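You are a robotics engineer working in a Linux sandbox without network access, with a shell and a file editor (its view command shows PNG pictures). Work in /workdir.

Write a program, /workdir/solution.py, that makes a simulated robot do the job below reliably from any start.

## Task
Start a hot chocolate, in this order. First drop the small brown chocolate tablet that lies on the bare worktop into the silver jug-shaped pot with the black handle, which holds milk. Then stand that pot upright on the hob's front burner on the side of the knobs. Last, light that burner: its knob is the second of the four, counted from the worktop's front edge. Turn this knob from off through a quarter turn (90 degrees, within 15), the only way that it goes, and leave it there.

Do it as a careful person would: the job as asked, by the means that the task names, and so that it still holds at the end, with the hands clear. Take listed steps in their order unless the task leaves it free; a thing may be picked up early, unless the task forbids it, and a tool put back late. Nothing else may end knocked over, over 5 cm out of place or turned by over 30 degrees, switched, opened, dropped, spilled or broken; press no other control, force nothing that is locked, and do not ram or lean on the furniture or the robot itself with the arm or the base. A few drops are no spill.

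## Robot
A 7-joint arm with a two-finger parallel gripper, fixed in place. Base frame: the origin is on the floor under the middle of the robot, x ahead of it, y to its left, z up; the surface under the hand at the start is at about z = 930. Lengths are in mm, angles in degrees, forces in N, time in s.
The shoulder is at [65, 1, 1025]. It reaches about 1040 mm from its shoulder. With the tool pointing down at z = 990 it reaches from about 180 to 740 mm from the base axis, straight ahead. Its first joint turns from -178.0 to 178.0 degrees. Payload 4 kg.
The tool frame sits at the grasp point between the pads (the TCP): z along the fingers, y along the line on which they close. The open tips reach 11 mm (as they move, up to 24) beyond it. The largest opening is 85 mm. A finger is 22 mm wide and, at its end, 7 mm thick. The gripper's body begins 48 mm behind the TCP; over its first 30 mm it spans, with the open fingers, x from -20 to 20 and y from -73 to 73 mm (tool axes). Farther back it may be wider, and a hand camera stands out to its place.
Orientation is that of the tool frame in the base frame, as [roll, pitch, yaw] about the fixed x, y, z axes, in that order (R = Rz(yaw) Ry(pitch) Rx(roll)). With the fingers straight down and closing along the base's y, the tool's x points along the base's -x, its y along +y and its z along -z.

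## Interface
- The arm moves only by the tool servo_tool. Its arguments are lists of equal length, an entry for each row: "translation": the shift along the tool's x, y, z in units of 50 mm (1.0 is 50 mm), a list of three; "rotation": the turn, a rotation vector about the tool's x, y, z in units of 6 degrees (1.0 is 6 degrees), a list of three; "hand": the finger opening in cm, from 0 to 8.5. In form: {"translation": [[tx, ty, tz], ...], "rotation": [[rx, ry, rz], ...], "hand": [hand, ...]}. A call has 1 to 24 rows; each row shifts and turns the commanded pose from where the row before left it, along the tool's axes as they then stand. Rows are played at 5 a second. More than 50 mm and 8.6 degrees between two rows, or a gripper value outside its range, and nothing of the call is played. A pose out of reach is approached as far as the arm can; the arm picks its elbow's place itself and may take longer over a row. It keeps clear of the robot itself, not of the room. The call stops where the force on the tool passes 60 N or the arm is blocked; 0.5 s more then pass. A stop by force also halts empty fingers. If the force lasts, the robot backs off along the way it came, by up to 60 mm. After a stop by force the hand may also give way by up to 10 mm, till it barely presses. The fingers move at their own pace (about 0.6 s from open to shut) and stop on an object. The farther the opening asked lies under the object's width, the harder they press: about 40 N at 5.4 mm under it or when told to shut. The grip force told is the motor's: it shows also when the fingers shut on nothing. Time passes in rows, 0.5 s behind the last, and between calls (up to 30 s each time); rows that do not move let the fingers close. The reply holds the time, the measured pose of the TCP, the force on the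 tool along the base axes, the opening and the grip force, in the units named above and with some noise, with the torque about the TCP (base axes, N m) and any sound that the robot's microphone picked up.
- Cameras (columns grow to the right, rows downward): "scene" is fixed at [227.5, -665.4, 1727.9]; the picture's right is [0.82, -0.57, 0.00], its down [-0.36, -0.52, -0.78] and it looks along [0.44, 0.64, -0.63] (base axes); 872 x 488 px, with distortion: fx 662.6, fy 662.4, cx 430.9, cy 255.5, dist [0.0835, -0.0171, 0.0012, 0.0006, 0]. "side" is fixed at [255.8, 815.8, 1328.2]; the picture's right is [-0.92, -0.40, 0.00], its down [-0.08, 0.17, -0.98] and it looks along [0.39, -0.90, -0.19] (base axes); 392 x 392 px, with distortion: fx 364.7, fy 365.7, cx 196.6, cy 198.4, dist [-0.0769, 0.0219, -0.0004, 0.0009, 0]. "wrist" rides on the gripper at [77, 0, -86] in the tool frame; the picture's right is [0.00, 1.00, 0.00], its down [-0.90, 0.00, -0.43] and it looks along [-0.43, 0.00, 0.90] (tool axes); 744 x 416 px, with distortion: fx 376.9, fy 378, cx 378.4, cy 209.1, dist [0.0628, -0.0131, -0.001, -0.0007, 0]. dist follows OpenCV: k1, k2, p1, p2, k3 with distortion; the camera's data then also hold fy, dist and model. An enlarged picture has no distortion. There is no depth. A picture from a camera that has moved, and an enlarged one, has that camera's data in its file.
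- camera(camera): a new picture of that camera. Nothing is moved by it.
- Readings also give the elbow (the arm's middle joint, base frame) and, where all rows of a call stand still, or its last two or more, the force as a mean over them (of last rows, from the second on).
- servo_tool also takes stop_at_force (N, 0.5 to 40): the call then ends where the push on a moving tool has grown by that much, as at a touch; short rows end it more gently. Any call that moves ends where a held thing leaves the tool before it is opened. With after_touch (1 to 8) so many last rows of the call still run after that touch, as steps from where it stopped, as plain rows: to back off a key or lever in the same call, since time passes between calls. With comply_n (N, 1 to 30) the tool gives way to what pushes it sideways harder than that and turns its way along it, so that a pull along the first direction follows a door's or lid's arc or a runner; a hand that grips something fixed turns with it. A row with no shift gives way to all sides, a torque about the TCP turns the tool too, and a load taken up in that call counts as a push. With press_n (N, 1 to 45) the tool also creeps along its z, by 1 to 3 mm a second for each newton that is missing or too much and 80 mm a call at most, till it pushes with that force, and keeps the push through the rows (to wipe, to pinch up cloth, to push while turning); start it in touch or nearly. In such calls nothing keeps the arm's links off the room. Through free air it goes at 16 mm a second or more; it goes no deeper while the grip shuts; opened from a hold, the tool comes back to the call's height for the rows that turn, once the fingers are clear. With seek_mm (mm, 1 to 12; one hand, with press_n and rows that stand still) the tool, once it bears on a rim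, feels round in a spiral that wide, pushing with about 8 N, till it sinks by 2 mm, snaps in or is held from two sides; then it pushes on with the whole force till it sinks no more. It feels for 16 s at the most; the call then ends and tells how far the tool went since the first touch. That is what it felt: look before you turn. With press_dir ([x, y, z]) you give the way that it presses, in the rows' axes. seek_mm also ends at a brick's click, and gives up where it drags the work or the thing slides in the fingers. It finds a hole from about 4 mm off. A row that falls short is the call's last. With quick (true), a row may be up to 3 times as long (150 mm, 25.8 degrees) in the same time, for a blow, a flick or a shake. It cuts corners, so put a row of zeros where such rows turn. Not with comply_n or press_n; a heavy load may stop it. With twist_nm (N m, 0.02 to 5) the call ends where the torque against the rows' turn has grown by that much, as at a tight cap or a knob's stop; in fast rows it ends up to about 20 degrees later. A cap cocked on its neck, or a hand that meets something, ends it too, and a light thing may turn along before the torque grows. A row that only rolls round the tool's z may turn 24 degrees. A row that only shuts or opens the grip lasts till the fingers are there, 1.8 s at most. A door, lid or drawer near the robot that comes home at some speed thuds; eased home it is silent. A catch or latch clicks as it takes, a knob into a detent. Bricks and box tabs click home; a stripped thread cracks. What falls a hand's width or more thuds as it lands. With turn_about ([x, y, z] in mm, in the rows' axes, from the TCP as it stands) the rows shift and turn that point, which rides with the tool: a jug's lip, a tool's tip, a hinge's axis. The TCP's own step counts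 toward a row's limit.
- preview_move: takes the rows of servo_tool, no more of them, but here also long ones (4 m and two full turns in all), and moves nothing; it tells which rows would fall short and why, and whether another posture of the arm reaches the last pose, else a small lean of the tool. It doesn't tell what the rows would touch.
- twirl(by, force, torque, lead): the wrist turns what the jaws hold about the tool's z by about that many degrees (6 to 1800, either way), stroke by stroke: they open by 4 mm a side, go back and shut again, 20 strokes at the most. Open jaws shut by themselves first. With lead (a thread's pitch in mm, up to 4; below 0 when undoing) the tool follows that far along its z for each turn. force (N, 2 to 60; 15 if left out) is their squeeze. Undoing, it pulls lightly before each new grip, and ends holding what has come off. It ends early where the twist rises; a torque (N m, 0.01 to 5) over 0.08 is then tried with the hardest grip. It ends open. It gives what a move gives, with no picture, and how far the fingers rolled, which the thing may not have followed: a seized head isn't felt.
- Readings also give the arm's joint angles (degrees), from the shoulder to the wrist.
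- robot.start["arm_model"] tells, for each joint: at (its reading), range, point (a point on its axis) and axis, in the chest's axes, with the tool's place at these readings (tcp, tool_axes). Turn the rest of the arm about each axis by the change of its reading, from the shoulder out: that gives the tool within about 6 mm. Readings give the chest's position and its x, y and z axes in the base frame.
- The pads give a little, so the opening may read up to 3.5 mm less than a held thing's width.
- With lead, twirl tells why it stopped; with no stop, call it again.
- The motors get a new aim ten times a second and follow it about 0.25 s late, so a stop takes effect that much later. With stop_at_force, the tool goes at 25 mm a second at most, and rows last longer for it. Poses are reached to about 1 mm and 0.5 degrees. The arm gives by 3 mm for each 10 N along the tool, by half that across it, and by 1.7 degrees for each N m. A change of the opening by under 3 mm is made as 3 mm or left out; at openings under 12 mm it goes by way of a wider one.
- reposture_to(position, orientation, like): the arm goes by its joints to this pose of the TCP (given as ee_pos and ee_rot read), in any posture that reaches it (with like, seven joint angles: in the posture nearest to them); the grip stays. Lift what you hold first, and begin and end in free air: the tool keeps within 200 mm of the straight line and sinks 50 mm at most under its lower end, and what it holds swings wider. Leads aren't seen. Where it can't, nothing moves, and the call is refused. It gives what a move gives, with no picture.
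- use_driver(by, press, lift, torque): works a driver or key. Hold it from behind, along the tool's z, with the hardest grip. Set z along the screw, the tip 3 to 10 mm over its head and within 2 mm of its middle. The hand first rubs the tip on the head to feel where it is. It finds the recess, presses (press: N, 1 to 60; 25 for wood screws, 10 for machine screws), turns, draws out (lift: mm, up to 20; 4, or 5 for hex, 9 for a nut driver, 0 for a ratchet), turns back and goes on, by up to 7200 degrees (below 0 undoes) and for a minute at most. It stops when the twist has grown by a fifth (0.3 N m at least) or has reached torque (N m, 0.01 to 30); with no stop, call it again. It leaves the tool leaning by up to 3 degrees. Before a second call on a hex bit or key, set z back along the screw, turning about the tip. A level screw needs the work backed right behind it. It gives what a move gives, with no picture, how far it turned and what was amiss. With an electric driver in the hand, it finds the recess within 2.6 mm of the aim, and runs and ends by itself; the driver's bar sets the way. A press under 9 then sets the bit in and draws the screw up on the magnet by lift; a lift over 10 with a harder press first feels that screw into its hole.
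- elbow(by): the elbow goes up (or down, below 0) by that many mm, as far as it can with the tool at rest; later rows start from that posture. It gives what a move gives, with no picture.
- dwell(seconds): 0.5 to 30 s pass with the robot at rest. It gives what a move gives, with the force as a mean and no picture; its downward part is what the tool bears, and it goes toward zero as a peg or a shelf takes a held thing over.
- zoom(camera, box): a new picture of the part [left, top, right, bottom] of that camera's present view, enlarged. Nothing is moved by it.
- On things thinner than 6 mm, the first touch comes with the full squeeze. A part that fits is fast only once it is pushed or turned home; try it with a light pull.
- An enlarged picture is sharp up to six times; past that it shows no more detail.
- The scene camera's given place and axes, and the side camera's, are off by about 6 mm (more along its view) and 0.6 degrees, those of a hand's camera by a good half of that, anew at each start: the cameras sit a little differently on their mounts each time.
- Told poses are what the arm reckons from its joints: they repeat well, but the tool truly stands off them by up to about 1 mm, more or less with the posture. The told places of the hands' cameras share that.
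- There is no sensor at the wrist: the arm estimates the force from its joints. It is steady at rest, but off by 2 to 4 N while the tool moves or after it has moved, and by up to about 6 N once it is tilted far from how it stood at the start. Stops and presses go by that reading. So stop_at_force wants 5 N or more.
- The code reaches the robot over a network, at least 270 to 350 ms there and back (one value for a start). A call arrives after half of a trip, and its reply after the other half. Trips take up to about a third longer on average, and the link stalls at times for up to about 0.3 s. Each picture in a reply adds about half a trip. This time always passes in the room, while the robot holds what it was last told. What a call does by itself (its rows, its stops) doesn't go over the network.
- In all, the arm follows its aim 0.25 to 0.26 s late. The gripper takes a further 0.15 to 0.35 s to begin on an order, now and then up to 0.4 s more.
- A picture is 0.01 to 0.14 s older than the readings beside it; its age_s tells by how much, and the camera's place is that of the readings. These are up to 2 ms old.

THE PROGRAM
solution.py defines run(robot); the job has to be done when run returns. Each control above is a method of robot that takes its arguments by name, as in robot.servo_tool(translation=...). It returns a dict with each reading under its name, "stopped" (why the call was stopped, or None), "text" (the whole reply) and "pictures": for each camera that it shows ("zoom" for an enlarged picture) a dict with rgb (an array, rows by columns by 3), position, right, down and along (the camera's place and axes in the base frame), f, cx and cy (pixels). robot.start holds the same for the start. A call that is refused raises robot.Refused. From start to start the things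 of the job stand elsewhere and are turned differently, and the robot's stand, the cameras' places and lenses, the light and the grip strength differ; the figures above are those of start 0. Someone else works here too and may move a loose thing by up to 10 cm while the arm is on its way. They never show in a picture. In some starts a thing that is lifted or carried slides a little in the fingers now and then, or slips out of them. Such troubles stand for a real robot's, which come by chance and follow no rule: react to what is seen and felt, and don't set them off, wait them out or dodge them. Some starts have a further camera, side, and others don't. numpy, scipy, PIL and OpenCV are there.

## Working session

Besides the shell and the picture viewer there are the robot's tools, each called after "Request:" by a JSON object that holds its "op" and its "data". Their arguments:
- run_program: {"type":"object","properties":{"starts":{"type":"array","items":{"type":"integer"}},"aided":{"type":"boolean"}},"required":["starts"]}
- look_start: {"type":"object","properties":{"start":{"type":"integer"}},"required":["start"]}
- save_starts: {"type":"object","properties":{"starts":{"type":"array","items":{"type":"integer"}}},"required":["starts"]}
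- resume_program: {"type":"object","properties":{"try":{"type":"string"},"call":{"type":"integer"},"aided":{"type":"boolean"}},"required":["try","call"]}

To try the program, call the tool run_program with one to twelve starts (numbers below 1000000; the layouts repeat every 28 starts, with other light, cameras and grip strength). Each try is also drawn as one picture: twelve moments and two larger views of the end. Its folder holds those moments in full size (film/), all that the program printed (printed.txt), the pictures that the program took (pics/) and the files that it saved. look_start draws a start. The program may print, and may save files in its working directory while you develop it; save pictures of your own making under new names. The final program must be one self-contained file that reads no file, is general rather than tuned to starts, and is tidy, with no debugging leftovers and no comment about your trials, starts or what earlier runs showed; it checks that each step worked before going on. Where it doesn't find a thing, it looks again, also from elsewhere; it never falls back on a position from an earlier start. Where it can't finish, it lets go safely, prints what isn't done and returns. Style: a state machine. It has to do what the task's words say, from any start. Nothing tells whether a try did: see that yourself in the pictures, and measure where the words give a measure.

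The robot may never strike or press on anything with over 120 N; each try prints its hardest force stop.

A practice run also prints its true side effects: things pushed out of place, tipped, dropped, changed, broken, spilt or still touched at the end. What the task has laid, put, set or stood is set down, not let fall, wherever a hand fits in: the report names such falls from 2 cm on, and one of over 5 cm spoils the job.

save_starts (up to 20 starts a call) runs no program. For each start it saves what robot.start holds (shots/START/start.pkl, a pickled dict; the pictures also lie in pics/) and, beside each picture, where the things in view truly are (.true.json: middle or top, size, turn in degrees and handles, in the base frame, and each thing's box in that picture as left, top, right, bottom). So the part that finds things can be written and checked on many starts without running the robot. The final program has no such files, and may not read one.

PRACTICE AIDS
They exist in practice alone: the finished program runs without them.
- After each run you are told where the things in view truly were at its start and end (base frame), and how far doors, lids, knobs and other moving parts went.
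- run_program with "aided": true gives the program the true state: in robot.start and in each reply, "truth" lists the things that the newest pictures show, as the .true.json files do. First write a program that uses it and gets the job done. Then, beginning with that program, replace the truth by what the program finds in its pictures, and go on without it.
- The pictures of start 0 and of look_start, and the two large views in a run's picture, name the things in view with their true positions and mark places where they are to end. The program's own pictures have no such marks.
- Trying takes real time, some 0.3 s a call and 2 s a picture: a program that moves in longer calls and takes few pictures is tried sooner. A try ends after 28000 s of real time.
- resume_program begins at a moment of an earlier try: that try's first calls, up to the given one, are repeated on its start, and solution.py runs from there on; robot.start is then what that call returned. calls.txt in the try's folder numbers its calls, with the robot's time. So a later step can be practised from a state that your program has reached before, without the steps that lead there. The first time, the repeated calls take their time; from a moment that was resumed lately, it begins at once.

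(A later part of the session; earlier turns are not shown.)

```bash
cd /workdir && cat src/e_job.py
```

```text
# ---------------------------------------------------------------- the job

STEPS = ("dropping the tablet into the pot", "standing the pot on the burner", "lighting the burner")
MAX_VISITS = 10
MAX_TROUBLES = 10
TABLET_STANDOFF, RIM_STANDOFF, KNOB_STANDOFF = 50.0, 75.0, 50.0
EMPTY_WIDTH = 1.0


class HotChocolate:
    """The state machine. Each state is a method that returns the next state, or None at the end."""

    def __init__(self, robot):
        self.robot = robot
        self.room = Room()
        self.arm = Arm(robot, self.room)
        self.mount_error = np.zeros(3)
        self.lookouts = {}
        self.visits = Counter()
        self.steps_done = 0
        self.pot = None
        self.tablet = None
        self.held = None
        self.released_in_pot = False

    def run(self):
        state, troubles = self.unfold, 0
        while state is not None and troubles <= MAX_TROUBLES and self.visits[state] < MAX_VISITS:
            self.visits[state] += 1
            try:
                self.log('>', state.__name__) #DEV
                state = state()
            except (Trouble, self.robot.Refused) as trouble:
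                print(f"{state.__name__}: {trouble}")
                troubles += 1
                state = self.recover
        self.finish()

    # ------------------------------------------------ looking

    def look(self, camera="wrist"):
        """A new picture, with the hand and a held tablet left out of it."""
        picture = self.robot.camera(camera=camera)["pictures"][camera]
        self.keep(picture, camera) #DEV
        spheres = hand_spheres(self.arm.width)
        if camera == "wrist":
            view, spheres = View(picture, self.mount_error), spheres[:8] + [0, 0, 0, 3]
        else:
            view = View(picture)
        if self.held == "tablet":
            spheres = np.vstack([spheres, (0, 0, 16, 24)])
        view.hide(self.arm.position + spheres[:, :3] @ self.arm.axes.T, spheres[:, 3])
        self.view = view #DEV
        return view

    def search(self, name, finder, last_seen=None):
        """Look for a thing from one lookout after another; a search that misled goes on where it left off."""
        if name not in self.lookouts:
            ahead = 0 if self.room.hob is None else self.room.hob.yaw - 10
            above = [] if last_seen is None else [(last_seen, -70), (last_seen, 70)]
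            self.lookouts[name] = ["scene"] + above + survey_poses(ahead + np.array([0, -45, 45])) + ["scene"]
        while self.lookouts[name]:
            lookout = self.lookouts[name].pop(0)
            if isinstance(lookout, tuple):
                target, swing = lookout
                lookout = viewing_pose(self.room, target, 170, outward(target) + swing, self.arm.width, 60)
            if not isinstance(lookout, str):
                self.arm.travel(lookout)
            found = finder(self.look(lookout if isinstance(lookout, str) else "wrist"))
            if found is not None:
                return found
        del self.lookouts[name]
        return None

    def sight_pot(self, view):
        """Bring the pot's place up to date from a close view. Returns how far it was off, or None if unseen."""
        xy = find_rim(view, self.pot.foot, map_around(self.pot.xy, 130))
        self.log('  rim', None if xy is None else xy.round(1), [round(f[1], 2) for f in view.dbg[:1]]) #DEV
        if xy is None:
            self.room.pot = None
            return None
        offset = np.linalg.norm(xy - self.pot.xy)
        self.room.pot = self.pot = Pot(xy, self.pot.foot, self.pot.handle)
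        self.lookouts.pop("pot", None)
        return offset

    def inspect_pot(self):
        """Look into the pot until its rim and handle are seen. Returns the view, or None if the pot is not there."""
        spins = outward(self.pot.xy) + np.array([-110, -70, -25, 25, 70, 110])
        costs = np.abs(np.abs(wrap(spins - self.pot.handle)) - 75) + 0.2 * np.abs(spins - self.arm.pose[3])
        for spin in spins[np.argsort(costs)]:
            self.arm.travel(viewing_pose(self.room, self.pot.mouth, 90, spin, self.arm.width, 20, aside=25))
            view = self.look()
            if self.sight_pot(view) is None:
                return None
            handle = find_handle(view, self.pot.xy, self.pot.foot)
            self.log('  handle', np.round(view.dbg2, 1)) #DEV
            if handle is not None:
                self.pot.handle = handle
            if handle is not None or self.pot.foot == GRATE_Z:
                return view
        raise Trouble("the pot's handle cannot be seen")

    def search_tablet(self):
        allowed = worktop_map(self.room.hob) & ~map_around(self.pot.xy, 65)
        last_seen = None if self.tablet is None else self.tablet.centre
        return self.search("tablet", lambda view: find_tablet(view, allowed), last_seen)

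    # ------------------------------------------------ states: taking stock

    def unfold(self):
        self.arm.asked_opening = FULL_OPEN
        self.arm.unfold()
        return self.locate_hob

    def locate_hob(self):
        """Find the hob, then measure it from two opposite sides, which also shows the hand camera's error."""
        self.room.hob = None
        hob = self.room.hob = self.search("hob", find_hob)
        if hob is None:
            raise Trouble("the hob cannot be seen")
        self.log('  hob', hob, self.view.dbg) #DEV
        target = hob.to_base(HOB_PIVOT + [0, 0, KNOB_TOP_Z])
        views = []
        for swing in (90, -90):
            self.arm.travel(viewing_pose(self.room, target, 185, outward(target) + swing, FULL_OPEN))
            views.append(self.look())
        measured = measure_hob(*views)
        self.log('  hob', measured, views[0].dbg[0][:, 4]) #DEV
        if measured is None:
            return self.locate_hob
        self.room.hob, self.mount_error = measured
        return self.locate_pot

    def locate_pot(self):
        hob = self.room.hob
        places = [(WORKTOP_Z, worktop_map(hob))]
        if self.steps_done >= 1:
            places.append((GRATE_Z, map_around(hob.xy, 130)))

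        def finder(view):
            for foot, allowed in places:
                xy = find_rim(view, foot, allowed)
                if xy is not None:
                    handle = find_handle(view, xy, foot)
                    return Pot(xy, foot, bearing(xy - view.position[:2]) if handle is None else handle)
            return None

        self.room.pot = None
        pot = self.search("pot", finder, None if self.pot is None else self.pot.mouth)
        if pot is None:
            raise Trouble("the pot cannot be seen standing anywhere")
        self.pot = pot
        self.log('  pot', pot) #DEV
        if self.held == "tablet":
            return self.reach_over_pot
        if self.steps_done == 0 and self.released_in_pot:
            return self.check_tablet
        if self.inspect_pot() is None:
            return self.locate_pot
        return self.locate_tablet if self.steps_done == 0 else self.check_pot

    # ------------------------------------------------ states: the tablet

    def locate_tablet(self):
        tablet = self.search_tablet()
        if tablet is None:
            raise Trouble("the tablet cannot be seen on the worktop")
        self.tablet = tablet
        self.log('  tablet', tablet) #DEV
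        return self.take_tablet

    def take_tablet(self):
        """Look again from just above the tablet, and take it once it lies where it was expected."""
        arm = self.arm
        planned, width = tablet_grasp(self.room, self.tablet, arm.pose[3])
        arm.asked_opening = width + 26
        arm.travel(backed_off(planned, TABLET_STANDOFF))
        seen = find_tablet(self.look(), worktop_map(self.room.hob) & map_around(self.tablet.centre, 130))
        self.log('  tablet', seen, round(self.view.dbg4, 2)) #DEV
        if seen is None:
            return self.locate_tablet
        self.tablet = seen
        self.lookouts.pop("tablet", None)
        grasp, seen_width = tablet_grasp(self.room, seen, planned[3])
        if effort(grasp, planned) > 12 or seen_width != width:
            return self.take_tablet
        stopped = arm.follow([backed_off(grasp, 30), grasp], step=12, stop_at_force=12)
        if stopped and np.linalg.norm(arm.position - grasp[:3]) > 5:
            raise Trouble("the fingers met something on their way to the tablet")
        if abs(arm.grip(0) - width) > 5:
            raise Trouble("the fingers did not close on the tablet")
        self.held = "tablet"
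        arm.move([grasp + [0, 0, 25, 0, 0, 0]], step=15)
        return self.reach_over_pot

    def reach_over_pot(self):
        self.arm.travel(viewing_pose(self.room, self.pot.mouth, 70, self.arm.pose[3], self.arm.width, 60))
        offset = self.sight_pot(self.look())
        if offset is None:
            return self.locate_pot
        return self.reach_over_pot if offset > 12 else self.drop_tablet

    def drop_tablet(self):
        arm = self.arm
        above = arm.pose
        inside = make_poses(self.pot.mouth - [0, 0, 10], above[3], above[4:] / 2)[0]
        arm.move([backed_off(inside, 45), inside], step=15, stop_at_force=12)
        if arm.width < 12:
            raise Trouble("the tablet is no longer in the fingers")
        arm.grip(arm.width + 10)
        self.held, self.released_in_pot = None, True
        arm.move([backed_off(inside, 70)], step=25)
        return self.check_tablet

    def check_tablet(self):
        """The tablet is in if it shows in the pot, or if it was let go there and lies nowhere else."""
        view = self.inspect_pot()
        if view is None:
            return self.locate_pot
        if not tablet_in_pot(view, self.pot):
            self.log('  not seen in pot', round(view.dbg5, 2)) #DEV
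            tablet = self.search_tablet()
            if tablet is not None:
                self.tablet, self.released_in_pot = tablet, False
                return self.take_tablet
            if not self.released_in_pot:
                raise Trouble("the tablet is neither in the pot nor on the worktop")
        self.log('  in pot', round(view.dbg5, 2)) #DEV
        self.steps_done = 1
        return self.take_pot

    # ------------------------------------------------ states: the pot

    def take_pot(self):
        """Pinch the pot's wall just under the rim, after a last look from above that place."""
        arm = self.arm
        grasp, self.pot_turn = pot_plan(self.room, self.pot, arm.pose[3])
        arm.asked_opening = RIM_OPENING
        arm.travel(backed_off(grasp, RIM_STANDOFF))
        planned_xy = self.pot.xy
        offset = self.sight_pot(self.look())
        if offset is None or offset > 10:
            return self.locate_pot
        grasp[:2] += self.pot.xy - planned_xy
        if arm.follow([backed_off(grasp, 50), grasp], step=15, stop_at_force=12):
            raise Trouble("the fingers met something on their way to the rim")
        if not EMPTY_WIDTH < arm.grip(0) < 14:
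            raise Trouble("the fingers did not close on the pot's wall")
        self.held, self.pot_grasp = "pot", grasp
        return self.carry_pot

    def carry_pot(self):
        arm, pot, burner = self.arm, self.pot, self.room.hob.xy
        lifted = self.pot_grasp + [0, 0, GRATE_Z + CARRY_GAP - pot.foot, 0, 0, 0]
        lifted[4:] *= 1 + RIM_SAG / RIM_FLARE
        self.pot_origin = lifted
        arm.move([lifted], step=15)
        self.log('  lifted') #DEV
        arm.move(carry_poses(lifted, pot.xy, burner, self.pot_turn), step=22, turn=5)
        if arm.width < EMPTY_WIDTH:
            raise Trouble("the pot is no longer in the fingers")
        return self.stand_pot

    def stand_pot(self):
        self.set_down(CARRY_GAP + 12)
        self.room.pot = self.pot = Pot(self.room.hob.xy, GRATE_Z, self.pot.handle + self.pot_turn)
        self.let_go()
        return self.locate_pot if self.sight_pot(self.look()) is None else self.check_pot

    def check_pot(self):
        on_burner = self.pot.foot == GRATE_Z and np.linalg.norm(self.pot.xy - self.room.hob.xy) < 12
        self.steps_done = 2 if on_burner else 1
        return self.turn_knob if on_burner else self.take_pot

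    # ------------------------------------------------ states: the knob

    def turn_knob(self):
        """Read the knob's mark from just above it, and turn it on to the quarter turn if it is not there."""
        arm, hob = self.arm, self.room.hob
        xy = hob.to_base((*TARGET_KNOB, 0))[:2]
        arm.asked_opening = KNOB_OPENING
        if np.linalg.norm(arm.position[:2] - xy) > 30:
            arm.travel(backed_off(knob_turn(self.room, xy, 0, QUARTER_TURN)[0], KNOB_STANDOFF))
        found = find_knob(self.look(), xy)
        self.log('  knob', found, xy, self.view.dbg) #DEV
        if found is None:
            self.rise()
            raise Trouble("the knob cannot be made out")
        angle = wrap(found[1] - hob.yaw)
        if abs(angle - QUARTER_TURN) < 6:
            self.steps_done = 3
            return None
        poses = knob_turn(self.room, (xy + found[0]) / 2, angle, QUARTER_TURN)
        arm.move([backed_off(poses[0], KNOB_STANDOFF)])
        stopped = arm.follow([backed_off(poses[0], 30), poses[0]], step=12, stop_at_force=10)
        if stopped and np.linalg.norm(arm.position - poses[0, :3]) > 4:
            raise Trouble("the fingers met something on their way to the knob")
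        if not 4 < arm.grip(0) < 16:
            raise Trouble("the fingers did not close on the knob's blade")
        self.log('  gripped') #DEV
        arm.move(poses[1:], turn=5)
        self.log('  turned') #DEV
        self.let_go()
        return self.turn_knob

    # ------------------------------------------------ letting go, and getting out of trouble

    def set_down(self, depth):
        """Lower what is held until it is borne, which two touches at the same height confirm."""
        arm = self.arm
        lowest = arm.pose - [0, 0, depth, 0, 0, 0]
        touched = np.inf
        while touched - arm.position[2] > 3:
            touched = arm.position[2]
            if not arm.follow([lowest], step=4, stop_at_force=9):
                raise Trouble("nothing bears what is held")
            self.log('  touch') #DEV
        arm.follow([arm.pose - [0, 0, 1.5, 0, 0, 0]])

    def let_go(self):
        """Open the fingers and draw them back along their own length."""
        arm = self.arm
        arm.grip(min(max(arm.asked_opening, arm.width + 28), FULL_OPEN))
        held, self.held = self.held, None
        clear = backed_off(arm.pose, 62 if held == "pot" else KNOB_STANDOFF)
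        arm.move([clear], step=15)

    def rise(self):
        clear = self.room.overhead(self.arm.pose, self.arm.width)
        self.arm.travel(clear[0] if len(clear) else HOME)

    def put_back(self):
        """Set down whatever is still in the fingers; the pot goes back to where it was taken."""
        arm = self.arm
        arm.rest()
        if self.held == "pot" and arm.width > EMPTY_WIDTH:
            if np.linalg.norm(arm.position[:2] - self.pot_origin[:2]) > 10:
                arm.follow([np.r_[arm.position[:2], self.pot_origin[2], arm.pose[3:]], self.pot_origin], step=15, turn=4)
            self.set_down(arm.position[2] - self.pot_grasp[2] + 12)
        elif self.held == "tablet" and arm.width > 12:
            self.set_down(arm.position[2] - WORKTOP_Z)
        self.let_go()

    def recover(self):
        """Get the hand free and take up the job again at the first step that is not done."""
        self.arm.rest()
        if self.held == "tablet" and self.arm.width > 12:
            self.arm.follow([backed_off(self.arm.pose, 20)], step=15)
            return self.locate_pot
        lost = self.held
        if self.held or self.room.clearance(self.arm.pose, self.arm.width)[0] < 15:
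            self.put_back()
        if self.visits[self.locate_hob] == 0:
            return self.unfold
        if self.visits[self.locate_pot] == 0:
            return self.locate_hob
        if self.steps_done == 2:
            return self.turn_knob
        return self.check_tablet if lost == "tablet" else self.locate_pot

    def finish(self):
        """Leave the hand empty and clear of everything, and tell what is not done."""
        try:
            if self.held or self.arm.asked_opening == 0:
                self.put_back()
            self.rise()
        except (Trouble, self.robot.Refused) as trouble:
            print(f"finish: {trouble}")
            if self.arm.asked_opening == 0:
                self.arm.grip(min(self.arm.width + 28, FULL_OPEN))
        print("Not done: " + "; ".join(STEPS[self.steps_done:]) if self.steps_done < len(STEPS) else "Done.")

    def log(self, *a): #DEV
        l = self.arm.reading #DEV
        heard = [x for x in l['text'].split('\n') if x.startswith('heard')] #DEV
        with open('log.txt', 'a') as f: print(*a, '| t', l['t'], self.arm.pose.round(1).tolist(), 'F', l['force'], 'w', l['grip_width'], l.get('stopped') or '', *heard, file=f) #DEV

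    def keep(self, picture, camera): #DEV
        import pickle #DEV
        self.kept = getattr(self, 'kept', 0) + 1 #DEV
        with open(f'w{self.kept:02d}.pkl', 'wb') as f: pickle.dump(dict(pic=picture, cam=camera, held=self.held, shift=self.mount_error, reading={k: v for k, v in self.arm.reading.items() if k not in ('pictures', 'truth', 'arm_model')}), f) #DEV


def run(robot):
    HotChocolate(robot).run()
```

```bash
cd /workdir && cat src/c_motion.py src/d_plan.py
```

```text
# ---------------------------------------------------------------- poses and clearance

def make_poses(at, spin, lean):
    at, lean = np.atleast_2d(at), np.atleast_2d(lean)
    poses = np.zeros((max(len(at), np.size(spin), len(lean)), 6))
    poses[:, :3], poses[:, 3], poses[:, 4:] = at, spin, lean
    return poses


def lean_rotation(lean):
    return Rotation.from_rotvec(lean[..., [1, 0, 0]] * [1, -1, 0], degrees=True)


def tool_axes(poses):
    spin = Rotation.from_rotvec(poses[..., 3:4] * [0, 0, 1], degrees=True)
    return (lean_rotation(poses[..., 4:]) * spin).as_matrix() * [1, -1, -1]


def backed_off(poses, distance):
    moved = poses.copy()
    moved[..., :3] -= distance * tool_axes(poses)[..., 2]
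    return moved


def drawn_in(poses, distance):
    """The poses moved level toward the robot."""
    moved = poses.copy()
    moved[..., :2] -= distance * heading(outward(poses))
    return moved


def turned_about(pose, xy, angle):
    """The pose carried rigidly round a vertical axis."""
    turn = about_z(angle)[:2, :2]
    return np.r_[xy + turn @ (pose[:2] - xy), pose[2], pose[3] + angle, turn @ pose[4:]]


def outward(points):
    return bearing(np.asarray(points)[..., :2] - SHOULDER[:2])


def effort(a, b):
    """The length of a move, with a degree counted as 3 mm."""
    return np.linalg.norm((a - b) * [1, 1, 1, 3, 3, 3], axis=-1)


def between(a, b, spacing=15.0):
    return np.linspace(a, b, int(effort(a, b) / spacing) + 2)


def hand_spheres(opening):
    """The hand as spheres (x, y, z, radius) in the tool frame, the four finger spheres first."""
    half = opening / 2
    paired = [(0, half + 2, 8, 11), (0, half + 5, -12, 12), (0, 0.6 * half + 20, -38, 17),
              (0, 0.2 * half + 44, -60, 20), (55, 25, -150, 25)]
    single = [(0, 0, -80, 38), (0, 0, -115, 42), (0, 0, -160, 46), (0, 0, -210, 46), (0, 0, -260, 46),
              (0, 0, -WRIST_TO_TCP, 52), (85, 0, -95, 25), (-55, 0, -105, 28)]
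    return np.array([(x, side * y, z, r) for x, y, z, r in paired for side in (1, -1)] + single)


def arm_shape(poses):
    """Wrist and elbow places with the elbow up, and the degrees left before a joint's limit."""
    axes = tool_axes(poses)
    along = axes[..., 2]
    wrist = poses[:, :3] - WRIST_TO_TCP * along
    span = np.linalg.norm(wrist - SHOULDER, axis=1, keepdims=True)
    ahead = (wrist - SHOULDER) / span
    above = unit([0, 0, 1] - ahead * ahead[:, 2:])
    rise = np.arccos(np.clip((UPPER_ARM ** 2 + span ** 2 - FOREARM ** 2) / (2 * UPPER_ARM * span), -1, 1))
    elbow = SHOULDER + UPPER_ARM * (ahead * np.cos(rise) + above * np.sin(rise))
    forearm = unit(wrist - elbow)
    bend = np.degrees(np.arccos(np.clip(np.sum(forearm * unit(elbow - SHOULDER), 1), -1, 1)))
    pitch = np.degrees(np.arccos(np.clip(np.sum(forearm * along, 1), -1, 1)))
    roll = np.degrees(np.arctan2(np.sum(forearm * axes[..., 1], 1), np.sum(forearm * axes[..., 0], 1)))
    nominal = poses[:, 3] - outward(wrist)
    roll = nominal + wrap(roll - nominal)
    slack = np.min([bend - 27, 138 - bend, pitch - 18, 113 - pitch, 160 - np.abs(roll)], axis=0)
    return wrist, elbow, slack


def box_distance(points, boxes):
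    outside = np.maximum(boxes[:, 0] - points[..., None, :], points[..., None, :] - boxes[:, 1])
    return (np.linalg.norm(np.maximum(outside, 0), axis=-1) + np.minimum(outside.max(-1), 0)).min(-1)


def pot_distance(points, pot):
    radial = np.linalg.norm(points[..., :2] - pot.xy, axis=-1)
    gaps = []
    for radius, top in ((64, 80), (56, POT_HEIGHT)):
        side, over = radial - radius, points[..., 2] - pot.foot - top
        gaps.append(np.hypot(np.maximum(side, 0), np.maximum(over, 0)) + np.minimum(np.maximum(side, over), 0))
    gaps.append(np.linalg.norm(points[..., None, :] - pot.handle_points(), axis=-1).min(-1) - 11)
    return np.min(gaps, axis=0)


class Room:
    """What the arm has to keep clear of, and ways round it. A pot not yet found may be anywhere."""

    def __init__(self):
        self.hob = None
        self.pot = None

    def clearance(self, poses, opening, fingers=True, pot=True):
        """The least gap to anything at each pose; negative also where the arm does not reach."""
        poses = np.atleast_2d(poses)
        spheres = hand_spheres(opening)[0 if fingers else 4:]
        wrist, elbow, slack = arm_shape(poses)
        hand = poses[:, None, :3] + np.einsum("nij,kj->nki", tool_axes(poses), spheres[:, :3])
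        links = [wrist + (elbow - wrist) * share for share in np.linspace(0.2, 1, 5)]
        points = np.concatenate([hand, np.stack(links, 1)], 1)
        gaps = np.full(points.shape[:2], 200.0)
        if self.hob is not None:
            gaps = np.minimum(gaps, box_distance(self.hob.from_base(points), np.r_[FURNITURE, SURFACES]))
        if self.pot is None:
            gaps = np.minimum(gaps, points[..., 2] - WORKTOP_Z - POT_HEIGHT)
        elif pot:
            gaps = np.minimum(gaps, pot_distance(points, self.pot))
        gap = (gaps - np.r_[spheres[:, 3], [50.0] * len(links)]).min(1)
        return np.where(slack < 0, np.minimum(gap, slack), gap)

    def overhead(self, pose, opening):
        """Clear poses above and inward of a pose, the nearest first."""
        top = self.pot.mouth[2] if self.pot is not None else WORKTOP_Z + POT_HEIGHT
        heights = {max(pose[2], z) for z in (1060.0, top + 50, top + 75)}
        back, lean, z = combinations(range(0, 301, 60), range(0, 41, 10), sorted(heights))
        way = heading(outward(pose))
        poses = make_poses(np.c_[pose[:2] - back[:, None] * way, z], pose[3], lean[:, None] * way)
        poses = poses[self.clearance(poses, opening) > 20]
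        return poses[np.argsort(effort(poses, pose))]

    def route(self, start, goal, opening):
        """Waypoints of a short, clear way from start to goal."""
        ends = np.array([start, goal])
        end_gaps = self.clearance(ends, opening)

        def free(a, b):
            poses = between(a, b)
            near_ends = [gap - 3 + 0.05 * effort(poses, end) for gap, end in zip(end_gaps, ends)]
            return np.all(self.clearance(poses, opening) > np.minimum(np.min(near_ends, axis=0), 18))

        if free(start, goal):
            return [goal]
        hubs = make_poses(HOME[:3], np.linspace(start[3], goal[3], 3), (0, 0))
        retreats = [retreat(ends, distance) for retreat in (backed_off, drawn_in) for distance in (40, 90, 150, 220)]
        nodes = np.vstack([ends, hubs] + retreats
                          + [self.overhead(end, opening)[:40] for end in ends])
        queue, reached = [(0.0, 0.0, [0])], set()
        while queue:
            _, spent, path = heapq.heappop(queue)
            last = path[-1]
            if last in reached or (last and not free(nodes[path[-2]], nodes[last])):
                continue
            if last == 1:
                return list(nodes[path[1:]])
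            reached.add(last)
            costs = spent + effort(nodes, nodes[last]) + 20
            for node in set(range(len(nodes))) - reached:
                heapq.heappush(queue, (costs[node] + effort(nodes[node], goal), costs[node], path + [node]))
        raise Trouble("there is no clear way for the arm")


# ---------------------------------------------------------------- moving

class Arm:
    """Moves the tool through poses and keeps the newest readings."""

    def __init__(self, robot, room):
        self.robot = robot
        self.room = room
        self.reading = robot.start
        self.asked_opening = min(self.width, FULL_OPEN)

    @property
    def position(self):
        return np.array(self.reading["ee_pos"], float)

    @property
    def axes(self):
        return Rotation.from_euler("xyz", self.reading["ee_rot"], degrees=True).as_matrix()

    @property
    def width(self):
        return self.reading["grip_width"]

    @property
    def force(self):
        return np.array(self.reading["force"], float)

    @property
    def pose(self):
        axes = self.axes
        lean = unit(axes[:2, 2]) * np.degrees(np.arccos(np.clip(-axes[2, 2], -1, 1)))
        spin = bearing(lean_rotation(lean).inv().apply(axes[:, 0]))
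        nominal = outward(self.position) + self.reading["joint angles"][6]
        return np.r_[self.position, nominal + wrap(spin - nominal), lean]

    def play(self, poses, **options):
        """One call of the servo through these poses, a row for each."""
        places = np.vstack([self.position, poses[:, :3]])
        frames = np.concatenate([[self.axes], tool_axes(poses)])
        shifts = np.einsum("nji,nj->ni", frames[:-1], np.diff(places, axis=0))
        turns = Rotation.from_matrix(frames[:-1].transpose(0, 2, 1) @ frames[1:]).as_rotvec(degrees=True)
        self.reading = self.robot.servo_tool(
            translation=(shifts / 50).tolist(), rotation=(turns / 6).tolist(),
            hand=[self.asked_opening / 10] * len(poses), **options)
        return self.reading["stopped"]

    def follow(self, waypoints, step=40.0, turn=7.5, **options):
        """Go through the waypoints, easing in and out. Returns why it stopped, or None."""
        path = np.vstack([self.pose, waypoints])
        legs = np.diff(path, axis=0)
        turning = np.hypot(legs[:, 3], np.linalg.norm(legs[:, 4:], axis=1)) * 1.1
        marks = np.r_[0, np.cumsum(np.maximum(np.linalg.norm(legs[:, :3], axis=1) / step, turning / turn) + 1e-6)]
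        ends = np.linspace(0, marks[-1], int(marks[-1] / 22) + 2)
        for begin, end in zip(ends, ends[1:]):
            count = int(np.ceil(end - begin)) + 2
            pace = np.minimum(np.minimum(np.arange(1, count + 1), np.arange(count, 0, -1)), 3)
            stations = begin + (end - begin) * np.cumsum(pace) / pace.sum()
            stopped = self.play(np.stack([np.interp(stations, marks, column) for column in path.T], 1), **options)
            if stopped:
                return stopped
        return None

    def move(self, waypoints, **options):
        """Follow waypoints in free air, where any stop or shortfall is trouble."""
        stopped = self.follow(waypoints, **options)
        if stopped:
            raise Trouble(f"the arm was stopped ({stopped})")
        if np.linalg.norm(self.position - np.atleast_2d(waypoints)[-1][:3]) > 15:
            raise Trouble("the arm fell short of its aim")

    def travel(self, goal, **options):
        self.move(self.room.route(self.pose, goal, max(self.width, self.asked_opening)), **options)

    def grip(self, opening):
        """Set the fingers with the arm at rest and return the width that they end at."""
        self.asked_opening = opening
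        self.reading = self.robot.servo_tool(
            translation=[[0, 0, 0]] * 3, rotation=[[0, 0, 0]] * 3, hand=[opening / 10] * 3)
        return self.width

    def rest(self, seconds=0.5):
        self.reading = self.robot.dwell(seconds=seconds)

    def unfold(self):
        """Draw back from the worktop and take the elbow-up posture that the planning assumes."""
        lifted = self.pose
        lifted[2] = max(lifted[2], HOME[2] - 30)
        inward = lifted.copy()
        inward[:3] = np.r_[HOME[0] * unit(lifted[:2]), HOME[2]]
        self.follow([lifted, inward])
        orientation = Rotation.from_matrix(tool_axes(HOME)).as_euler("xyz", degrees=True)
        self.reading = self.robot.reposture_to(
            position=HOME[:3].tolist(), orientation=orientation.tolist(), like=HOME_JOINTS)


# ---------------------------------------------------------------- choosing poses

RIM_GRIP_DEPTH = 20.0
RIM_OPENING = 40.0
RIM_SAG = 3.0
CARRY_GAP = 36.0
KNOB_OPENING = 36.0


def cheapest(poses, cost, gap, what, least=2.0, plenty=25.0):
    """The clear pose of least cost; a narrow gap counts as cost too."""
    if not np.any(gap > least):
        raise Trouble(f"no clear pose {what}")
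    return poses[np.argmin(np.where(gap > least, cost + 2 * np.maximum(plenty - gap, 0), np.inf))]


def viewing_pose(room, target, distance, spin, opening, spin_range=0, aside=0):
    """A pose whose fingers point at the target from about that distance, or pass it by aside."""
    lean, extra, swing = combinations(range(0, 56, 5), (0, -20, 30, 60), np.linspace(-spin_range, spin_range, 5))
    poses = make_poses(target, spin + swing, lean[:, None] * heading(outward(target)))
    poses[:, :2] -= aside * heading(spin + swing)
    poses = backed_off(poses, (distance + extra)[:, None])
    cost = lean + np.abs(extra) + 0.2 * np.abs(swing)
    return cheapest(poses, cost, room.clearance(poses, opening), "to look from", least=12.0, plenty=30.0)


def survey_poses(bearings):
    """Poses near the robot and high up, from which the hand camera overlooks the worktop."""
    return [make_poses(np.append(radius * heading(way), 1220), way, lean * heading(way))[0]
            for way in bearings for radius, lean in ((450, 42), (400, 18))]


def tablet_grasp(room, tablet, present_spin):
    """The grasp pose, and the width of the tablet between the fingers."""
    quarter, skew, tilt, roll = combinations(range(-4, 5), (0, -8, 8, -16, 16), range(-50, 51, 5), (0, -6, 6))
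    spin = wrap(tablet.yaw) + 90 * quarter + skew
    lean = tilt[:, None] * heading(spin) + roll[:, None] * heading(spin + 90)
    width = np.where(quarter % 2 == 0, tablet.size[1], tablet.size[0])
    poses = make_poses(tablet.centre, spin, lean)
    slant = np.radians(np.abs(tilt))
    lowest = 22 * np.cos(slant) + 11 * np.sin(slant) + 25 * np.sin(np.radians(np.abs(roll)))
    height = lowest + 3 - tablet.size[2] / 2
    poses = backed_off(poses, np.minimum(height / np.cos(slant), 16)[:, None])
    poses[:, 2] = tablet.centre[2] + height
    usable = arm_shape(poses)[2] > 0
    poses, width = poses[usable], width[usable]
    cost = (np.abs(tilt) + 3 * np.abs(roll) + 1.5 * np.abs(skew) + 0.15 * np.abs(spin - present_spin))[usable]
    cost += 1.5 * (width - tablet.size[1])
    opening = tablet.size[0] + 24
    gap = np.min([room.clearance(poses, opening, fingers=False), room.clearance(backed_off(poses, 35), opening),
                  room.clearance(backed_off(poses, 80), opening)], axis=0)
    best = cheapest(np.c_[poses, width], cost, gap, "to take the tablet", plenty=18.0)
    return best[:6], best[6]


def rim_grip(pot_xy, foot, side, hand, flare):
    """The pose that pinches the pot's wall at the bearing side; hand (1 or -1) picks the camera's side."""
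    side = np.atleast_1d(side)
    radius = RIM_RADIUS - 0.5 - RIM_GRIP_DEPTH * np.tan(np.radians(RIM_FLARE))
    at = np.c_[pot_xy + radius * heading(side), np.full(len(side), foot + POT_HEIGHT - RIM_GRIP_DEPTH)]
    spin = outward(at) + wrap(side + 90 * hand - outward(at))
    return make_poses(at, spin, -flare * heading(side))


def carry_poses(start, from_xy, to_xy, turn):
    """The tool's poses while the held pot moves level from one place to another and turns."""
    poses = np.array([turned_about(start, from_xy, turn * share) for share in np.linspace(0, 1, 12)])
    poses[:, :2] += np.linspace(0, 1, 12)[:, None] * (to_xy - from_xy)
    return poses


def knob_turn(room, at, start_angle, end_angle):
    """The poses in which the shut fingers turn the knob's blade from one angle to another."""
    options = []
    for flip, lean, way in combinations((0, -180, 180), range(0, 25, 3), (0, -30, 30, -60, 60)).T:
        spins = room.hob.yaw + flip + np.linspace(start_angle, end_angle, 7)
        height = KNOB_DISC_Z + SHUT_TIP + 2 + 11 * np.sin(np.radians(lean))
        lean_to = heading(outward(at) + way)
        place = np.append(at - lean_to * (height - KNOB_TOP_Z + 7) * np.tan(np.radians(lean)), height)
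        poses = make_poses(place, spins, lean * lean_to)
        gap = min(room.clearance(poses, KNOB_OPENING, fingers=False).min(),
                  room.clearance(backed_off(poses[[0, -1]], 50), KNOB_OPENING).min())
        options.append((poses, 2 * lean + 0.05 * abs(way), gap))
    poses, cost, gap = (np.array(column) for column in zip(*options))
    return cheapest(poses, cost, gap, "to turn the knob")


def pot_plan(room, pot, present_spin):
    """Where to pinch the rim, and how far to turn the pot on its way to the burner."""
    hob = room.hob
    knob_bearing = hob.yaw + bearing(TARGET_KNOB)
    options = []
    for offset, hand in combinations(range(-90, 91, 10), (1, -1)).T:
        side = outward(pot.xy) + 180 + offset
        grasp = rim_grip(pot.xy, pot.foot, side, hand, RIM_FLARE)
        if abs(wrap(side - pot.handle)) < 40:
            continue
        pick_gap = room.clearance(np.r_[grasp, backed_off(grasp, 60)], RIM_OPENING, pot=False).min()
        lifted = rim_grip(pot.xy, GRATE_Z + CARRY_GAP, side, hand, RIM_FLARE + RIM_SAG)[0]
        for end_offset in range(-60, 61, 10):
            turn = wrap(outward(hob.xy) - outward(pot.xy)) + end_offset - offset
            gap = room.clearance(carry_poses(lifted, pot.xy, hob.xy, turn), 0, pot=False).min()
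            handle_off_knob = abs(wrap(pot.handle + turn - knob_bearing))
            handle_off_pan = abs(wrap(pot.handle + turn - hob.yaw - 90))
            cost = (0.3 * abs(offset) + 0.6 * abs(end_offset) + 0.1 * abs(turn)
                    + 0.05 * abs(grasp[0, 3] - present_spin) + max(70 - handle_off_knob, 0))
            options.append((np.r_[grasp[0], turn], cost, min(gap, pick_gap)))
    plans, cost, gap = (np.array(column) for column in zip(*options))
    best = cheapest(plans, cost, gap, "to carry the pot")
    return best[:6], best[6]
```

```bash
cd /workdir && cat src/b_vision.py
```

```text
# ---------------------------------------------------------------- pictures

MAP_STEP = 3.0
MAP = np.dstack(np.meshgrid(np.arange(-150, 1100, MAP_STEP), np.arange(-1100, 1100, MAP_STEP)))


class View:
    """A picture with the geometry of its camera, shifted by the known error of its mount."""

    def __init__(self, picture, shift=(0, 0, 0)):
        self.rgb = np.asarray(picture["rgb"], np.float32)
        self.axes = np.array([picture["right"], picture["down"], picture["along"]], float)
        self.position = np.array(picture["position"], float) + np.asarray(shift) @ self.axes
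        self.focal = np.array([picture["f"], picture.get("fy", picture["f"])], float)
        self.centre = np.array([picture["cx"], picture["cy"]], float)
        self.dist = np.array(picture.get("dist", np.zeros(5)), float)
        self.shade = np.log(self.rgb.mean(2) + 12)
        self.clear = np.ones(self.shade.shape, np.float32)
        self.gradients = {}

    def project(self, points):
        local = (points - self.position) @ self.axes.T
        x, y = np.moveaxis(np.clip(local[..., :2] / np.maximum(local[..., 2:], 1e-3), -3, 3), -1, 0)
        k1, k2, p1, p2, k3 = self.dist
        r2 = np.minimum(x * x + y * y, 2.0)
        gain = 1 + r2 * (k1 + r2 * (k2 + r2 * k3))
        bent = np.stack([x * gain + 2 * p1 * x * y + p2 * (r2 + 2 * x * x),
                         y * gain + 2 * p2 * x * y + p1 * (r2 + 2 * y * y)], -1)
        return bent * self.focal + self.centre

    def pixels(self, length, at):
        """The size in the picture of a length at that place, but never much under a pixel."""
        return max(round(length * self.focal[0] / np.linalg.norm(at - self.position), 1), 0.7)

    def hide(self, centres, radii):
        """Leave out the parts of the picture that these spheres cover."""
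        depths = (centres - self.position) @ self.axes[2]
        for pixel, radius, depth in zip(self.project(centres), radii, depths):
            if depth > radius:
                cv2.circle(self.clear, tuple(int(v) for v in pixel), int(self.focal[0] * radius / depth), 0, -1)

    @staticmethod
    def sample(image, pixels):
        return map_coordinates(image, np.moveaxis(pixels[..., ::-1], -1, 0), order=1)

    def from_above(self, image, z):
        """The image laid out on the map as if all that it shows were at height z, and what is in view."""
        pixels = self.project(np.dstack([MAP, np.full(MAP.shape[:2], z)])).astype(np.float32)
        laid = cv2.remap(image, pixels, None, cv2.INTER_LINEAR, borderMode=cv2.BORDER_REPLICATE)
        return laid, cv2.remap(self.clear, pixels, None, cv2.INTER_LINEAR) > 0.99

    def steps(self, points, tangents, blur):
        """How much lighter it gets out of a clockwise outline and along it, and which points are in view."""
        if blur not in self.gradients:
            smooth = cv2.GaussianBlur(self.shade, (0, 0), blur) * 2.5 * np.hypot(blur, 0.8)
            self.gradients[blur] = np.gradient(smooth)[::-1]
        pixels = self.project(points)
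        tx, ty = np.moveaxis(unit(self.project(points + 0.1 * tangents) - pixels), -1, 0)
        seen = self.sample(self.clear, pixels) > 0.99
        gx, gy = (self.sample(image, pixels) * seen for image in self.gradients[blur])
        return gx * ty - gy * tx, gx * tx + gy * ty, seen


def edge_likeness(out, along):
    """Up to 1.5 where there is a strong edge of the expected direction, about 0 on average elsewhere."""
    return (out ** 2 - along ** 2) / (out ** 2 + along ** 2 + 0.08 ** 2) + 0.5 * np.tanh(np.abs(out) / 0.6)


def climb(score, guess, spread, rounds=7, count=160):
    """The parameters of highest score near a guess, by rounds of ever closer trials."""
    best, spread = np.array(guess, float), np.array(spread, float)
    for draws in np.random.default_rng(0).standard_normal((rounds, count, len(best))):
        trials = best + spread * draws
        trials[0] = best
        elite = trials[np.argsort(-score(trials))[:10]]
        best, spread = elite[0], 0.3 * spread + 0.6 * np.sqrt(np.mean((elite - elite[0]) ** 2, axis=0))
    return best


def turned(points, yaws):
    """The points (n, 3) turned about z by each of the yaws (h), as an array (h, n, 3)."""
    c, s = heading(yaws).T[:, :, None]
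    x, y, z = np.asarray(points, float).T
    return np.stack([c * x - s * y, s * x + c * y, z + 0 * c], -1)


def circle(radius, z, count):
    """Points of a level circle and their clockwise tangents."""
    angles = np.arange(count) * 360 / count
    return np.c_[radius * heading(angles), np.full(count, z)], np.c_[heading(angles - 90), np.zeros(count)]


def rod_outline(view, points, ways, radius):
    """Both edges of round rods as the camera sees them, and their clockwise tangents."""
    side = radius * unit(np.cross(ways, points - view.position))
    return np.concatenate([points + side, points - side], -2), np.concatenate([ways, -ways], -2)


def darkness(shade, width):
    """On the map, how much darker than their surroundings the things narrower than that width are."""
    return cv2.morphologyEx(shade, cv2.MORPH_BLACKHAT, np.ones((int(width / MAP_STEP) | 1,) * 2, np.uint8))


def correlate(image, offsets, weights):
    """At each place of the map, the weighted sum of the image at these offsets from it."""
    cells = np.round(offsets[:, :2] / MAP_STEP).astype(int)
    half = np.abs(cells).max()
    kernel = np.zeros((2 * half + 1, 2 * half + 1), np.float32)
    np.add.at(kernel, (cells[:, 1] + half, cells[:, 0] + half), weights)
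    return cv2.filter2D(image.astype(np.float32), -1, kernel, borderType=cv2.BORDER_CONSTANT)


def peaks(score, count, apart):
    """The map's cells of highest positive score, at least that far apart."""
    score, found = score.copy(), []
    while len(found) < count and score.max() > 0:
        found.append(np.unravel_index(np.argmax(score), score.shape))
        score[np.linalg.norm(MAP - MAP[found[-1]], axis=-1) < apart] = 0
    return found


def map_around(xy, radius):
    return np.linalg.norm(MAP - xy[:2], axis=-1) < radius


def worktop_map(hob):
    """The places of the map that are on the worktop, off the hob and within reach."""
    x, y, _ = np.moveaxis(hob.from_base(np.dstack([MAP, np.zeros(MAP.shape[:2])])), -1, 0)
    (left, low), (right, high) = HOB_PLATE
    on_hob = (x > left) & (x < right) & (y > low) & (y < high)
    return (x > WORKTOP_FRONT) & (x < WALL_X) & ~on_hob & map_around(SHOULDER, 1000)


# ---------------------------------------------------------------- finding the hob and its knob

HOB_PIVOT = np.array([50.0, -125.0, 0.0])


def grate_rods():
    """Points along the grate's rods, taken from the hob's pivot, and the rods' directions."""
    points, ways = [], []
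    for burner, angle in itertools.product(BURNERS, (0, 90, 180, 270)):
        out, along = heading(angle), heading(angle + 90)
        for offset in (-75, -50, -25, 25, 50, 75):
            points.append([*(burner + GRATE_HALF * out + offset * along), GRATE_FRAME_Z])
            ways.append([*along, 0])
        for offset in (58, 74, 90):
            points.append([*(burner + offset * out), GRATE_ARM_Z])
            ways.append([*out, 0])
    return np.array(points) - HOB_PIVOT, np.array(ways)


def hob_evidence(view, trials, blur):
    """For each trial (x, y, z of the pivot, yaw), how well the outlines of dark rods and knobs show."""
    at, yaw = trials[:, None, :3], trials[:, 3]
    rods, ways = grate_rods()
    points, tangents = rod_outline(view, at + turned(rods, yaw), turned(ways, yaw), ROD_RADIUS)
    disc, round_disc = circle(KNOB_RADIUS, KNOB_EDGE_Z, 16)
    discs = np.vstack([disc + [*knob, 0] - HOB_PIVOT for knob in KNOBS])
    points = np.hstack([points, at + turned(discs, yaw)])
    tangents = np.hstack([tangents, turned(np.tile(round_disc, (len(KNOBS), 1)), yaw)])
    return np.tanh(view.steps(points, tangents, blur)[0] / 0.7).sum(1)


def fit_hob(view, guess, spread):
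    """The pivot's place and the yaw as they appear in this view, followed by the evidence for them."""
    wide = view.pixels(3.0, guess[:3] + [0, 0, GRATE_Z])
    for blur, span in ((wide, spread), (1.0, 1.5)):
        guess = climb(lambda trials: hob_evidence(view, trials, blur), guess[:4], span * np.array([1, 1, 0.7, 0.15]))
    return np.append(guess, hob_evidence(view, guess[None], 1.0))


def hob_fits(view):
    """Fits at the places where the view looks most like a grate with a row of knobs."""
    shade, seen = view.from_above(view.shade, GRATE_FRAME_Z)
    thin = cv2.GaussianBlur(np.tanh(darkness(shade, 22) / 0.4) * seen, (0, 0), 1.2)
    thin -= cv2.GaussianBlur(thin, (0, 0), 6)
    blobs = cv2.GaussianBlur(np.tanh(darkness(shade, 70) / 0.8) * seen, (0, 0), 3)
    blobs -= cv2.GaussianBlur(blobs, (0, 0), 10)
    yaws = np.arange(-90, 91, 3.0)
    models = zip(turned(grate_rods()[0], yaws), turned([(*knob, 0) - HOB_PIVOT for knob in KNOBS], yaws))
    scores = np.array([correlate(thin, rods, 1) + correlate(blobs, knobs, 8) for rods, knobs in models])
    best_yaws = yaws[scores.argmax(0)]
    return [fit_hob(view, np.r_[MAP[cell], 0, best_yaws[cell]], 4.0) for cell in peaks(scores.max(0), 6, 40)]


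def hob_at(pivot_xy, yaw):
    return Hob(pivot_xy - (about_z(yaw) @ HOB_PIVOT)[:2], yaw)


def find_hob(view):
    """The hob anywhere in the view, or None."""
    best = max(hob_fits(view), key=lambda fit: fit[4], default=np.zeros(5))
    view.dbg=best #DEV
    return hob_at(best[:2], best[3]) if best[4] > 55 else None


def measure_hob(first, second):
    """The hob and the error of the hand camera's mount, from two views from opposite sides; or None."""
    pairs = [np.array([fit, fit_hob(second, fit, 6.0)]) for fit in hob_fits(first)]
    best = max(pairs, key=lambda pair: pair[:, 4].sum(), default=np.zeros((2, 5)))
    design = np.vstack([np.c_[np.eye(3)[:, :2], -view.axes.T] for view in (first, second)])
    solution = np.linalg.lstsq(design, best[:, :3].ravel(), rcond=None)[0]
    first.dbg=best,best[:, :3].ravel()-design@solution #DEV
    if best[:, 4].min() < 45 or np.linalg.norm(solution[2:]) > 20 or abs(best[0, 3] - best[1, 3]) > 2:
        return None
    return hob_at(solution[:2], best[:, 3].mean()), solution[2:]


def knob_evidence(view, trials, blur):
    """For each trial (x, y, bearing of the mark), how well the dark disc and the white mark show."""
    at, angle = np.c_[trials[:, :2], np.zeros(len(trials))][:, None], trials[:, 2]
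    disc, round_disc = circle(KNOB_RADIUS, KNOB_EDGE_Z, 36)
    mark = np.linspace((KNOB_MARK[0], 0, KNOB_TOP_Z), (KNOB_MARK[1], 0, KNOB_TOP_Z), 8)
    edges = rod_outline(view, at + turned(mark, angle), turned([(1, 0, 0)] * len(mark), angle), 1.3)
    return (np.tanh(view.steps(at + disc, round_disc, blur)[0] / 0.7).mean(1),
            np.tanh(-view.steps(*edges, blur)[0] / 0.9).mean(1))


def find_knob(view, xy):
    """The place of the knob that is expected near xy and the bearing of its mark, or None."""
    at = np.append(xy, KNOB_TOP_Z)
    wide, fine = view.pixels(1.5, at), view.pixels(0.5, at)
    best = climb(lambda trials: knob_evidence(view, trials, wide)[0], np.append(xy, 0), (2.5, 2.5, 0))
    around = np.c_[np.tile(best[:2], (120, 1)), np.arange(0, 360, 3)]
    best = around[knob_evidence(view, around, wide)[1].argmax()]
    best = climb(lambda trials: sum(knob_evidence(view, trials, fine)), best, (0.8, 0.8, 4))
    disc, mark = knob_evidence(view, best[None], fine)
    view.dbg=disc[0],mark[0] #DEV
    return (best[:2], best[2]) if disc[0] > 0.2 and mark[0] > 0.35 else None


# ---------------------------------------------------------------- finding the pot

def rim_evidence(view, mouths, blur):
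    """For each place of the pot's mouth, how much of a rim shows round it."""
    ring, tangents = circle(RIM_RADIUS, 0, 72)
    out, along, seen = view.steps(mouths[:, None] + ring, tangents, blur)
    return edge_likeness(out, along).sum(1) / np.maximum(seen.sum(1), 0.62 * len(ring))


def fit_rim(view, mouth, spread):
    """The middle of the rim near a guess, and the evidence for it."""
    for blur, span in ((view.pixels(2.0, mouth), spread), (view.pixels(1.1, mouth), np.minimum(spread, 1.5))):
        mouth = climb(lambda trials: rim_evidence(view, trials, blur), mouth, span)
    return mouth, rim_evidence(view, mouth[None], blur)[0]


def find_rim(view, foot, allowed):
    """The place of a pot that stands at that height in the allowed part of the map, or None."""
    shade, seen = view.from_above(cv2.GaussianBlur(view.shade, (0, 0), 1.0), foot + POT_HEIGHT)
    gy, gx = np.gradient(cv2.GaussianBlur(shade, (0, 0), 0.6))
    weight = seen / (gx ** 2 + gy ** 2 + 0.03 ** 2)
    ring = circle(RIM_RADIUS, 0, 120)[0]
    cosine, sine = heading(2 * bearing(ring)).T
    score = correlate((gx ** 2 - gy ** 2) * weight, ring, cosine) + correlate(2 * gx * gy * weight, ring, sine)
    fits = [fit_rim(view, np.append(MAP[cell], foot + POT_HEIGHT), (3, 3, 0))
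            for cell in peaks(score * allowed, 5, 12)]
    mouth, evidence = max(fits, key=lambda fit: fit[1], default=(None, 0))
    view.dbg=sorted(fits,key=lambda f:-f[1]) #DEV
    return mouth[:2] if evidence > 0.85 else None


def behind_pot(view, points, xy, foot):
    """Which of the points the pot's body hides."""
    path = points[..., None, :] + unit(view.position - points)[..., None, :] * np.arange(6, 260, 8)[:, None]
    radius = np.interp(path[..., 2] - foot, POT_PROFILE[:, 1], POT_PROFILE[:, 0], left=0, right=0)
    return np.any(np.linalg.norm(path[..., :2] - xy, axis=-1) < radius, axis=-1)


def find_handle(view, xy, foot):
    """The bearing at which a black handle shows clearly on the pot, or None."""
    knots = np.c_[POT_HANDLE[:, 0], np.zeros(len(POT_HANDLE)), POT_HANDLE[:, 1]]
    model = np.vstack([np.linspace(a, b, 3, endpoint=False) for a, b in zip(knots, knots[1:])])
    angles = np.arange(-180, 180, 1.5)
    middles = turned(model, angles) + np.append(xy, foot)
    outline = rod_outline(view, middles, turned(np.gradient(model, axis=0), angles), HANDLE_RADIUS)
    out = view.steps(*outline, view.pixels(2.0, np.append(xy, foot + 120)))[0]
    both_edges = np.minimum(*np.split(np.tanh(out / 0.5), 2, axis=1))
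    evidence = np.sum(np.maximum(both_edges, -0.1) * ~behind_pot(view, middles, xy, foot), axis=1)
    best=evidence.argmax();view.dbg2=angles[best],evidence[best],evidence[np.abs(wrap(angles-angles[best]))>20].max() #DEV
    return angles[evidence.argmax()] if evidence.max() > 7.5 else None


# ---------------------------------------------------------------- finding the tablet

def box_evidence(view, trials, size, floor, blur):
    """For each trial (x, y, yaw), how well the outline of a dark box that lies on the floor shows."""
    points, ways, faces = [], [], []
    for axis, one, other, share in combinations(range(3), (1, -1), (1, -1), (-0.8, -0.27, 0.27, 0.8)).T:
        way, first, second = np.roll(np.eye(3), -int(axis), axis=0) * [[1], [one], [other]]
        points.append((share * way + first + second) * (np.array(size) / 2 - TABLET_ROUNDING))
        ways.append(way * one * other)
        faces.append((first, second))
    yaw = trials[:, 2]
    points = turned(points, yaw) + np.c_[trials[:, :2], np.full(len(yaw), floor + size[2] / 2)][:, None]
    sight = points - view.position
    first, second = (np.sum(turned(normals, yaw) * sight, -1) < 0 for normals in zip(*faces))
    tangents = turned(ways, yaw) * np.where(second, 1, -1)[..., None]
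    out, along, _ = view.steps(points + TABLET_ROUNDING * unit(np.cross(tangents, sight)), tangents, blur)
    on_outline = first != second
    return np.sum((edge_likeness(np.maximum(out, 0), along) + 0.5 * np.tanh(out / 0.6)) * on_outline, axis=1) / on_outline.sum(1)/2


def fit_tablet(view, xy, floor):
    """The tablet near xy, lying on whichever face fits best, and the evidence for it."""
    at = np.append(xy, floor)
    wide, fine = view.pixels(2.0, at), view.pixels(0.7, at)
    fits = []
    for size, bonus in zip(TABLET_SIZES, (0.03, 0, 0)):
        best = climb(lambda trials: box_evidence(view, trials, size, floor, wide), np.append(xy, 0), (3, 3, 70), 5, 300)
        best = climb(lambda trials: box_evidence(view, trials, size, floor, fine), best, (1, 1, 5), 5)
        evidence = box_evidence(view, best[None], size, floor, fine)[0] + bonus
        fits.append((Tablet(np.append(best[:2], floor + size[2] / 2), best[2], size), evidence))
    return max(fits, key=lambda fit: fit[1])


def on_bare_worktop(view, at):
    """Whether the thing at that place is dark and warm in colour, with light, grey worktop round it."""
    inner, outer = (view.project(at + circle(radius, 0, 24)[0]) for radius in (6, 42))
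    outer = outer[view.sample(view.clear, outer) > 0.99]
    if len(outer) < 8:
        return False
    thing, ground = (np.log([view.sample(view.rgb[..., c], pixels) + 6 for c in range(3)]) for pixels in (inner, outer))
    red, green, _ = ground - np.median(thing, axis=1)[:, None]
    bare = (green > 0.45) & (green > red) & (ground[0] - ground[1] < 0.14)
    view.dbg3=bare.mean(),np.median(green-red),np.median(ground[0]-ground[1]) #DEV
    return bare.mean() > 0.65


def find_tablet(view, allowed):
    """The tablet in the allowed part of the map, or None."""
    shade, seen = view.from_above(view.shade, WORKTOP_Z + 10)
    dark = np.tanh(darkness(shade, 75) / 0.7) * seen
    score = cv2.GaussianBlur(dark, (0, 0), 3) - 1.2 * cv2.GaussianBlur(dark, (0, 0), 9) - 0.15
    places = [np.append(MAP[cell], WORKTOP_Z + 10) for cell in peaks(score * allowed, 10, 30)]
    view.dbg=[(p,on_bare_worktop(view,p),view.dbg3,fit_tablet(view,p[:2],WORKTOP_Z)) for p in places] if DEBUG else [] #DEV
    fits = [fit_tablet(view, at[:2], WORKTOP_Z) for at in places if on_bare_worktop(view, at)]
    tablet, evidence = max(fits, key=lambda fit: fit[1], default=(None, 0))
    view.dbg4=evidence #DEV
    return tablet if evidence > 0.72 else None


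def tablet_in_pot(view, pot):
    """Whether the tablet shows at the bottom of the pot."""
    floor = pot.foot + 4

    def evidence(trials, blur):
        inside = np.linalg.norm(trials[:, :2] - pot.xy, axis=1) < 38
        return inside * box_evidence(view, trials, TABLET_SIZES[0], floor, view.pixels(blur, np.append(pot.xy, floor)))

    best = climb(lambda trials: evidence(trials, 2.5), np.append(pot.xy, 0), (15, 15, 70), 6, 1500)
    best = climb(lambda trials: evidence(trials, 1.0), best, (1.5, 1.5, 5))
    view.dbg5=evidence(best[None], 1.0)[0] #DEV
    return evidence(best[None], 1.0)[0] > 0.6
DEBUG=False #DEV
```

```bash
cd /workdir && cat build.py && python build.py && python -c "
import ast;ast.parse(open('solution.py').read());print('ok')" && ls runs
```

```text
import sys,re
s=''.join(open(f'src/{n}.py').read() for n in ('a_head','b_vision','c_motion','d_plan','e_job'))
if 'final' in sys.argv:
    s=''.join(l for l in s.splitlines(True) if not l.rstrip().endswith('#DEV'));s=re.sub(r'\n{4,}','\n\n\n',s)
open('solution.py','w').write(s);compile(s,'solution.py','exec');print(len(s.splitlines()),'lines')
1235 lines
ok
003_start0
004_start0
005_start1
005_start3
005_start6
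005_start7
006_start1
006_start10
006_start11
006_start2
006_start4
006_start5
006_start8
006_start9
```

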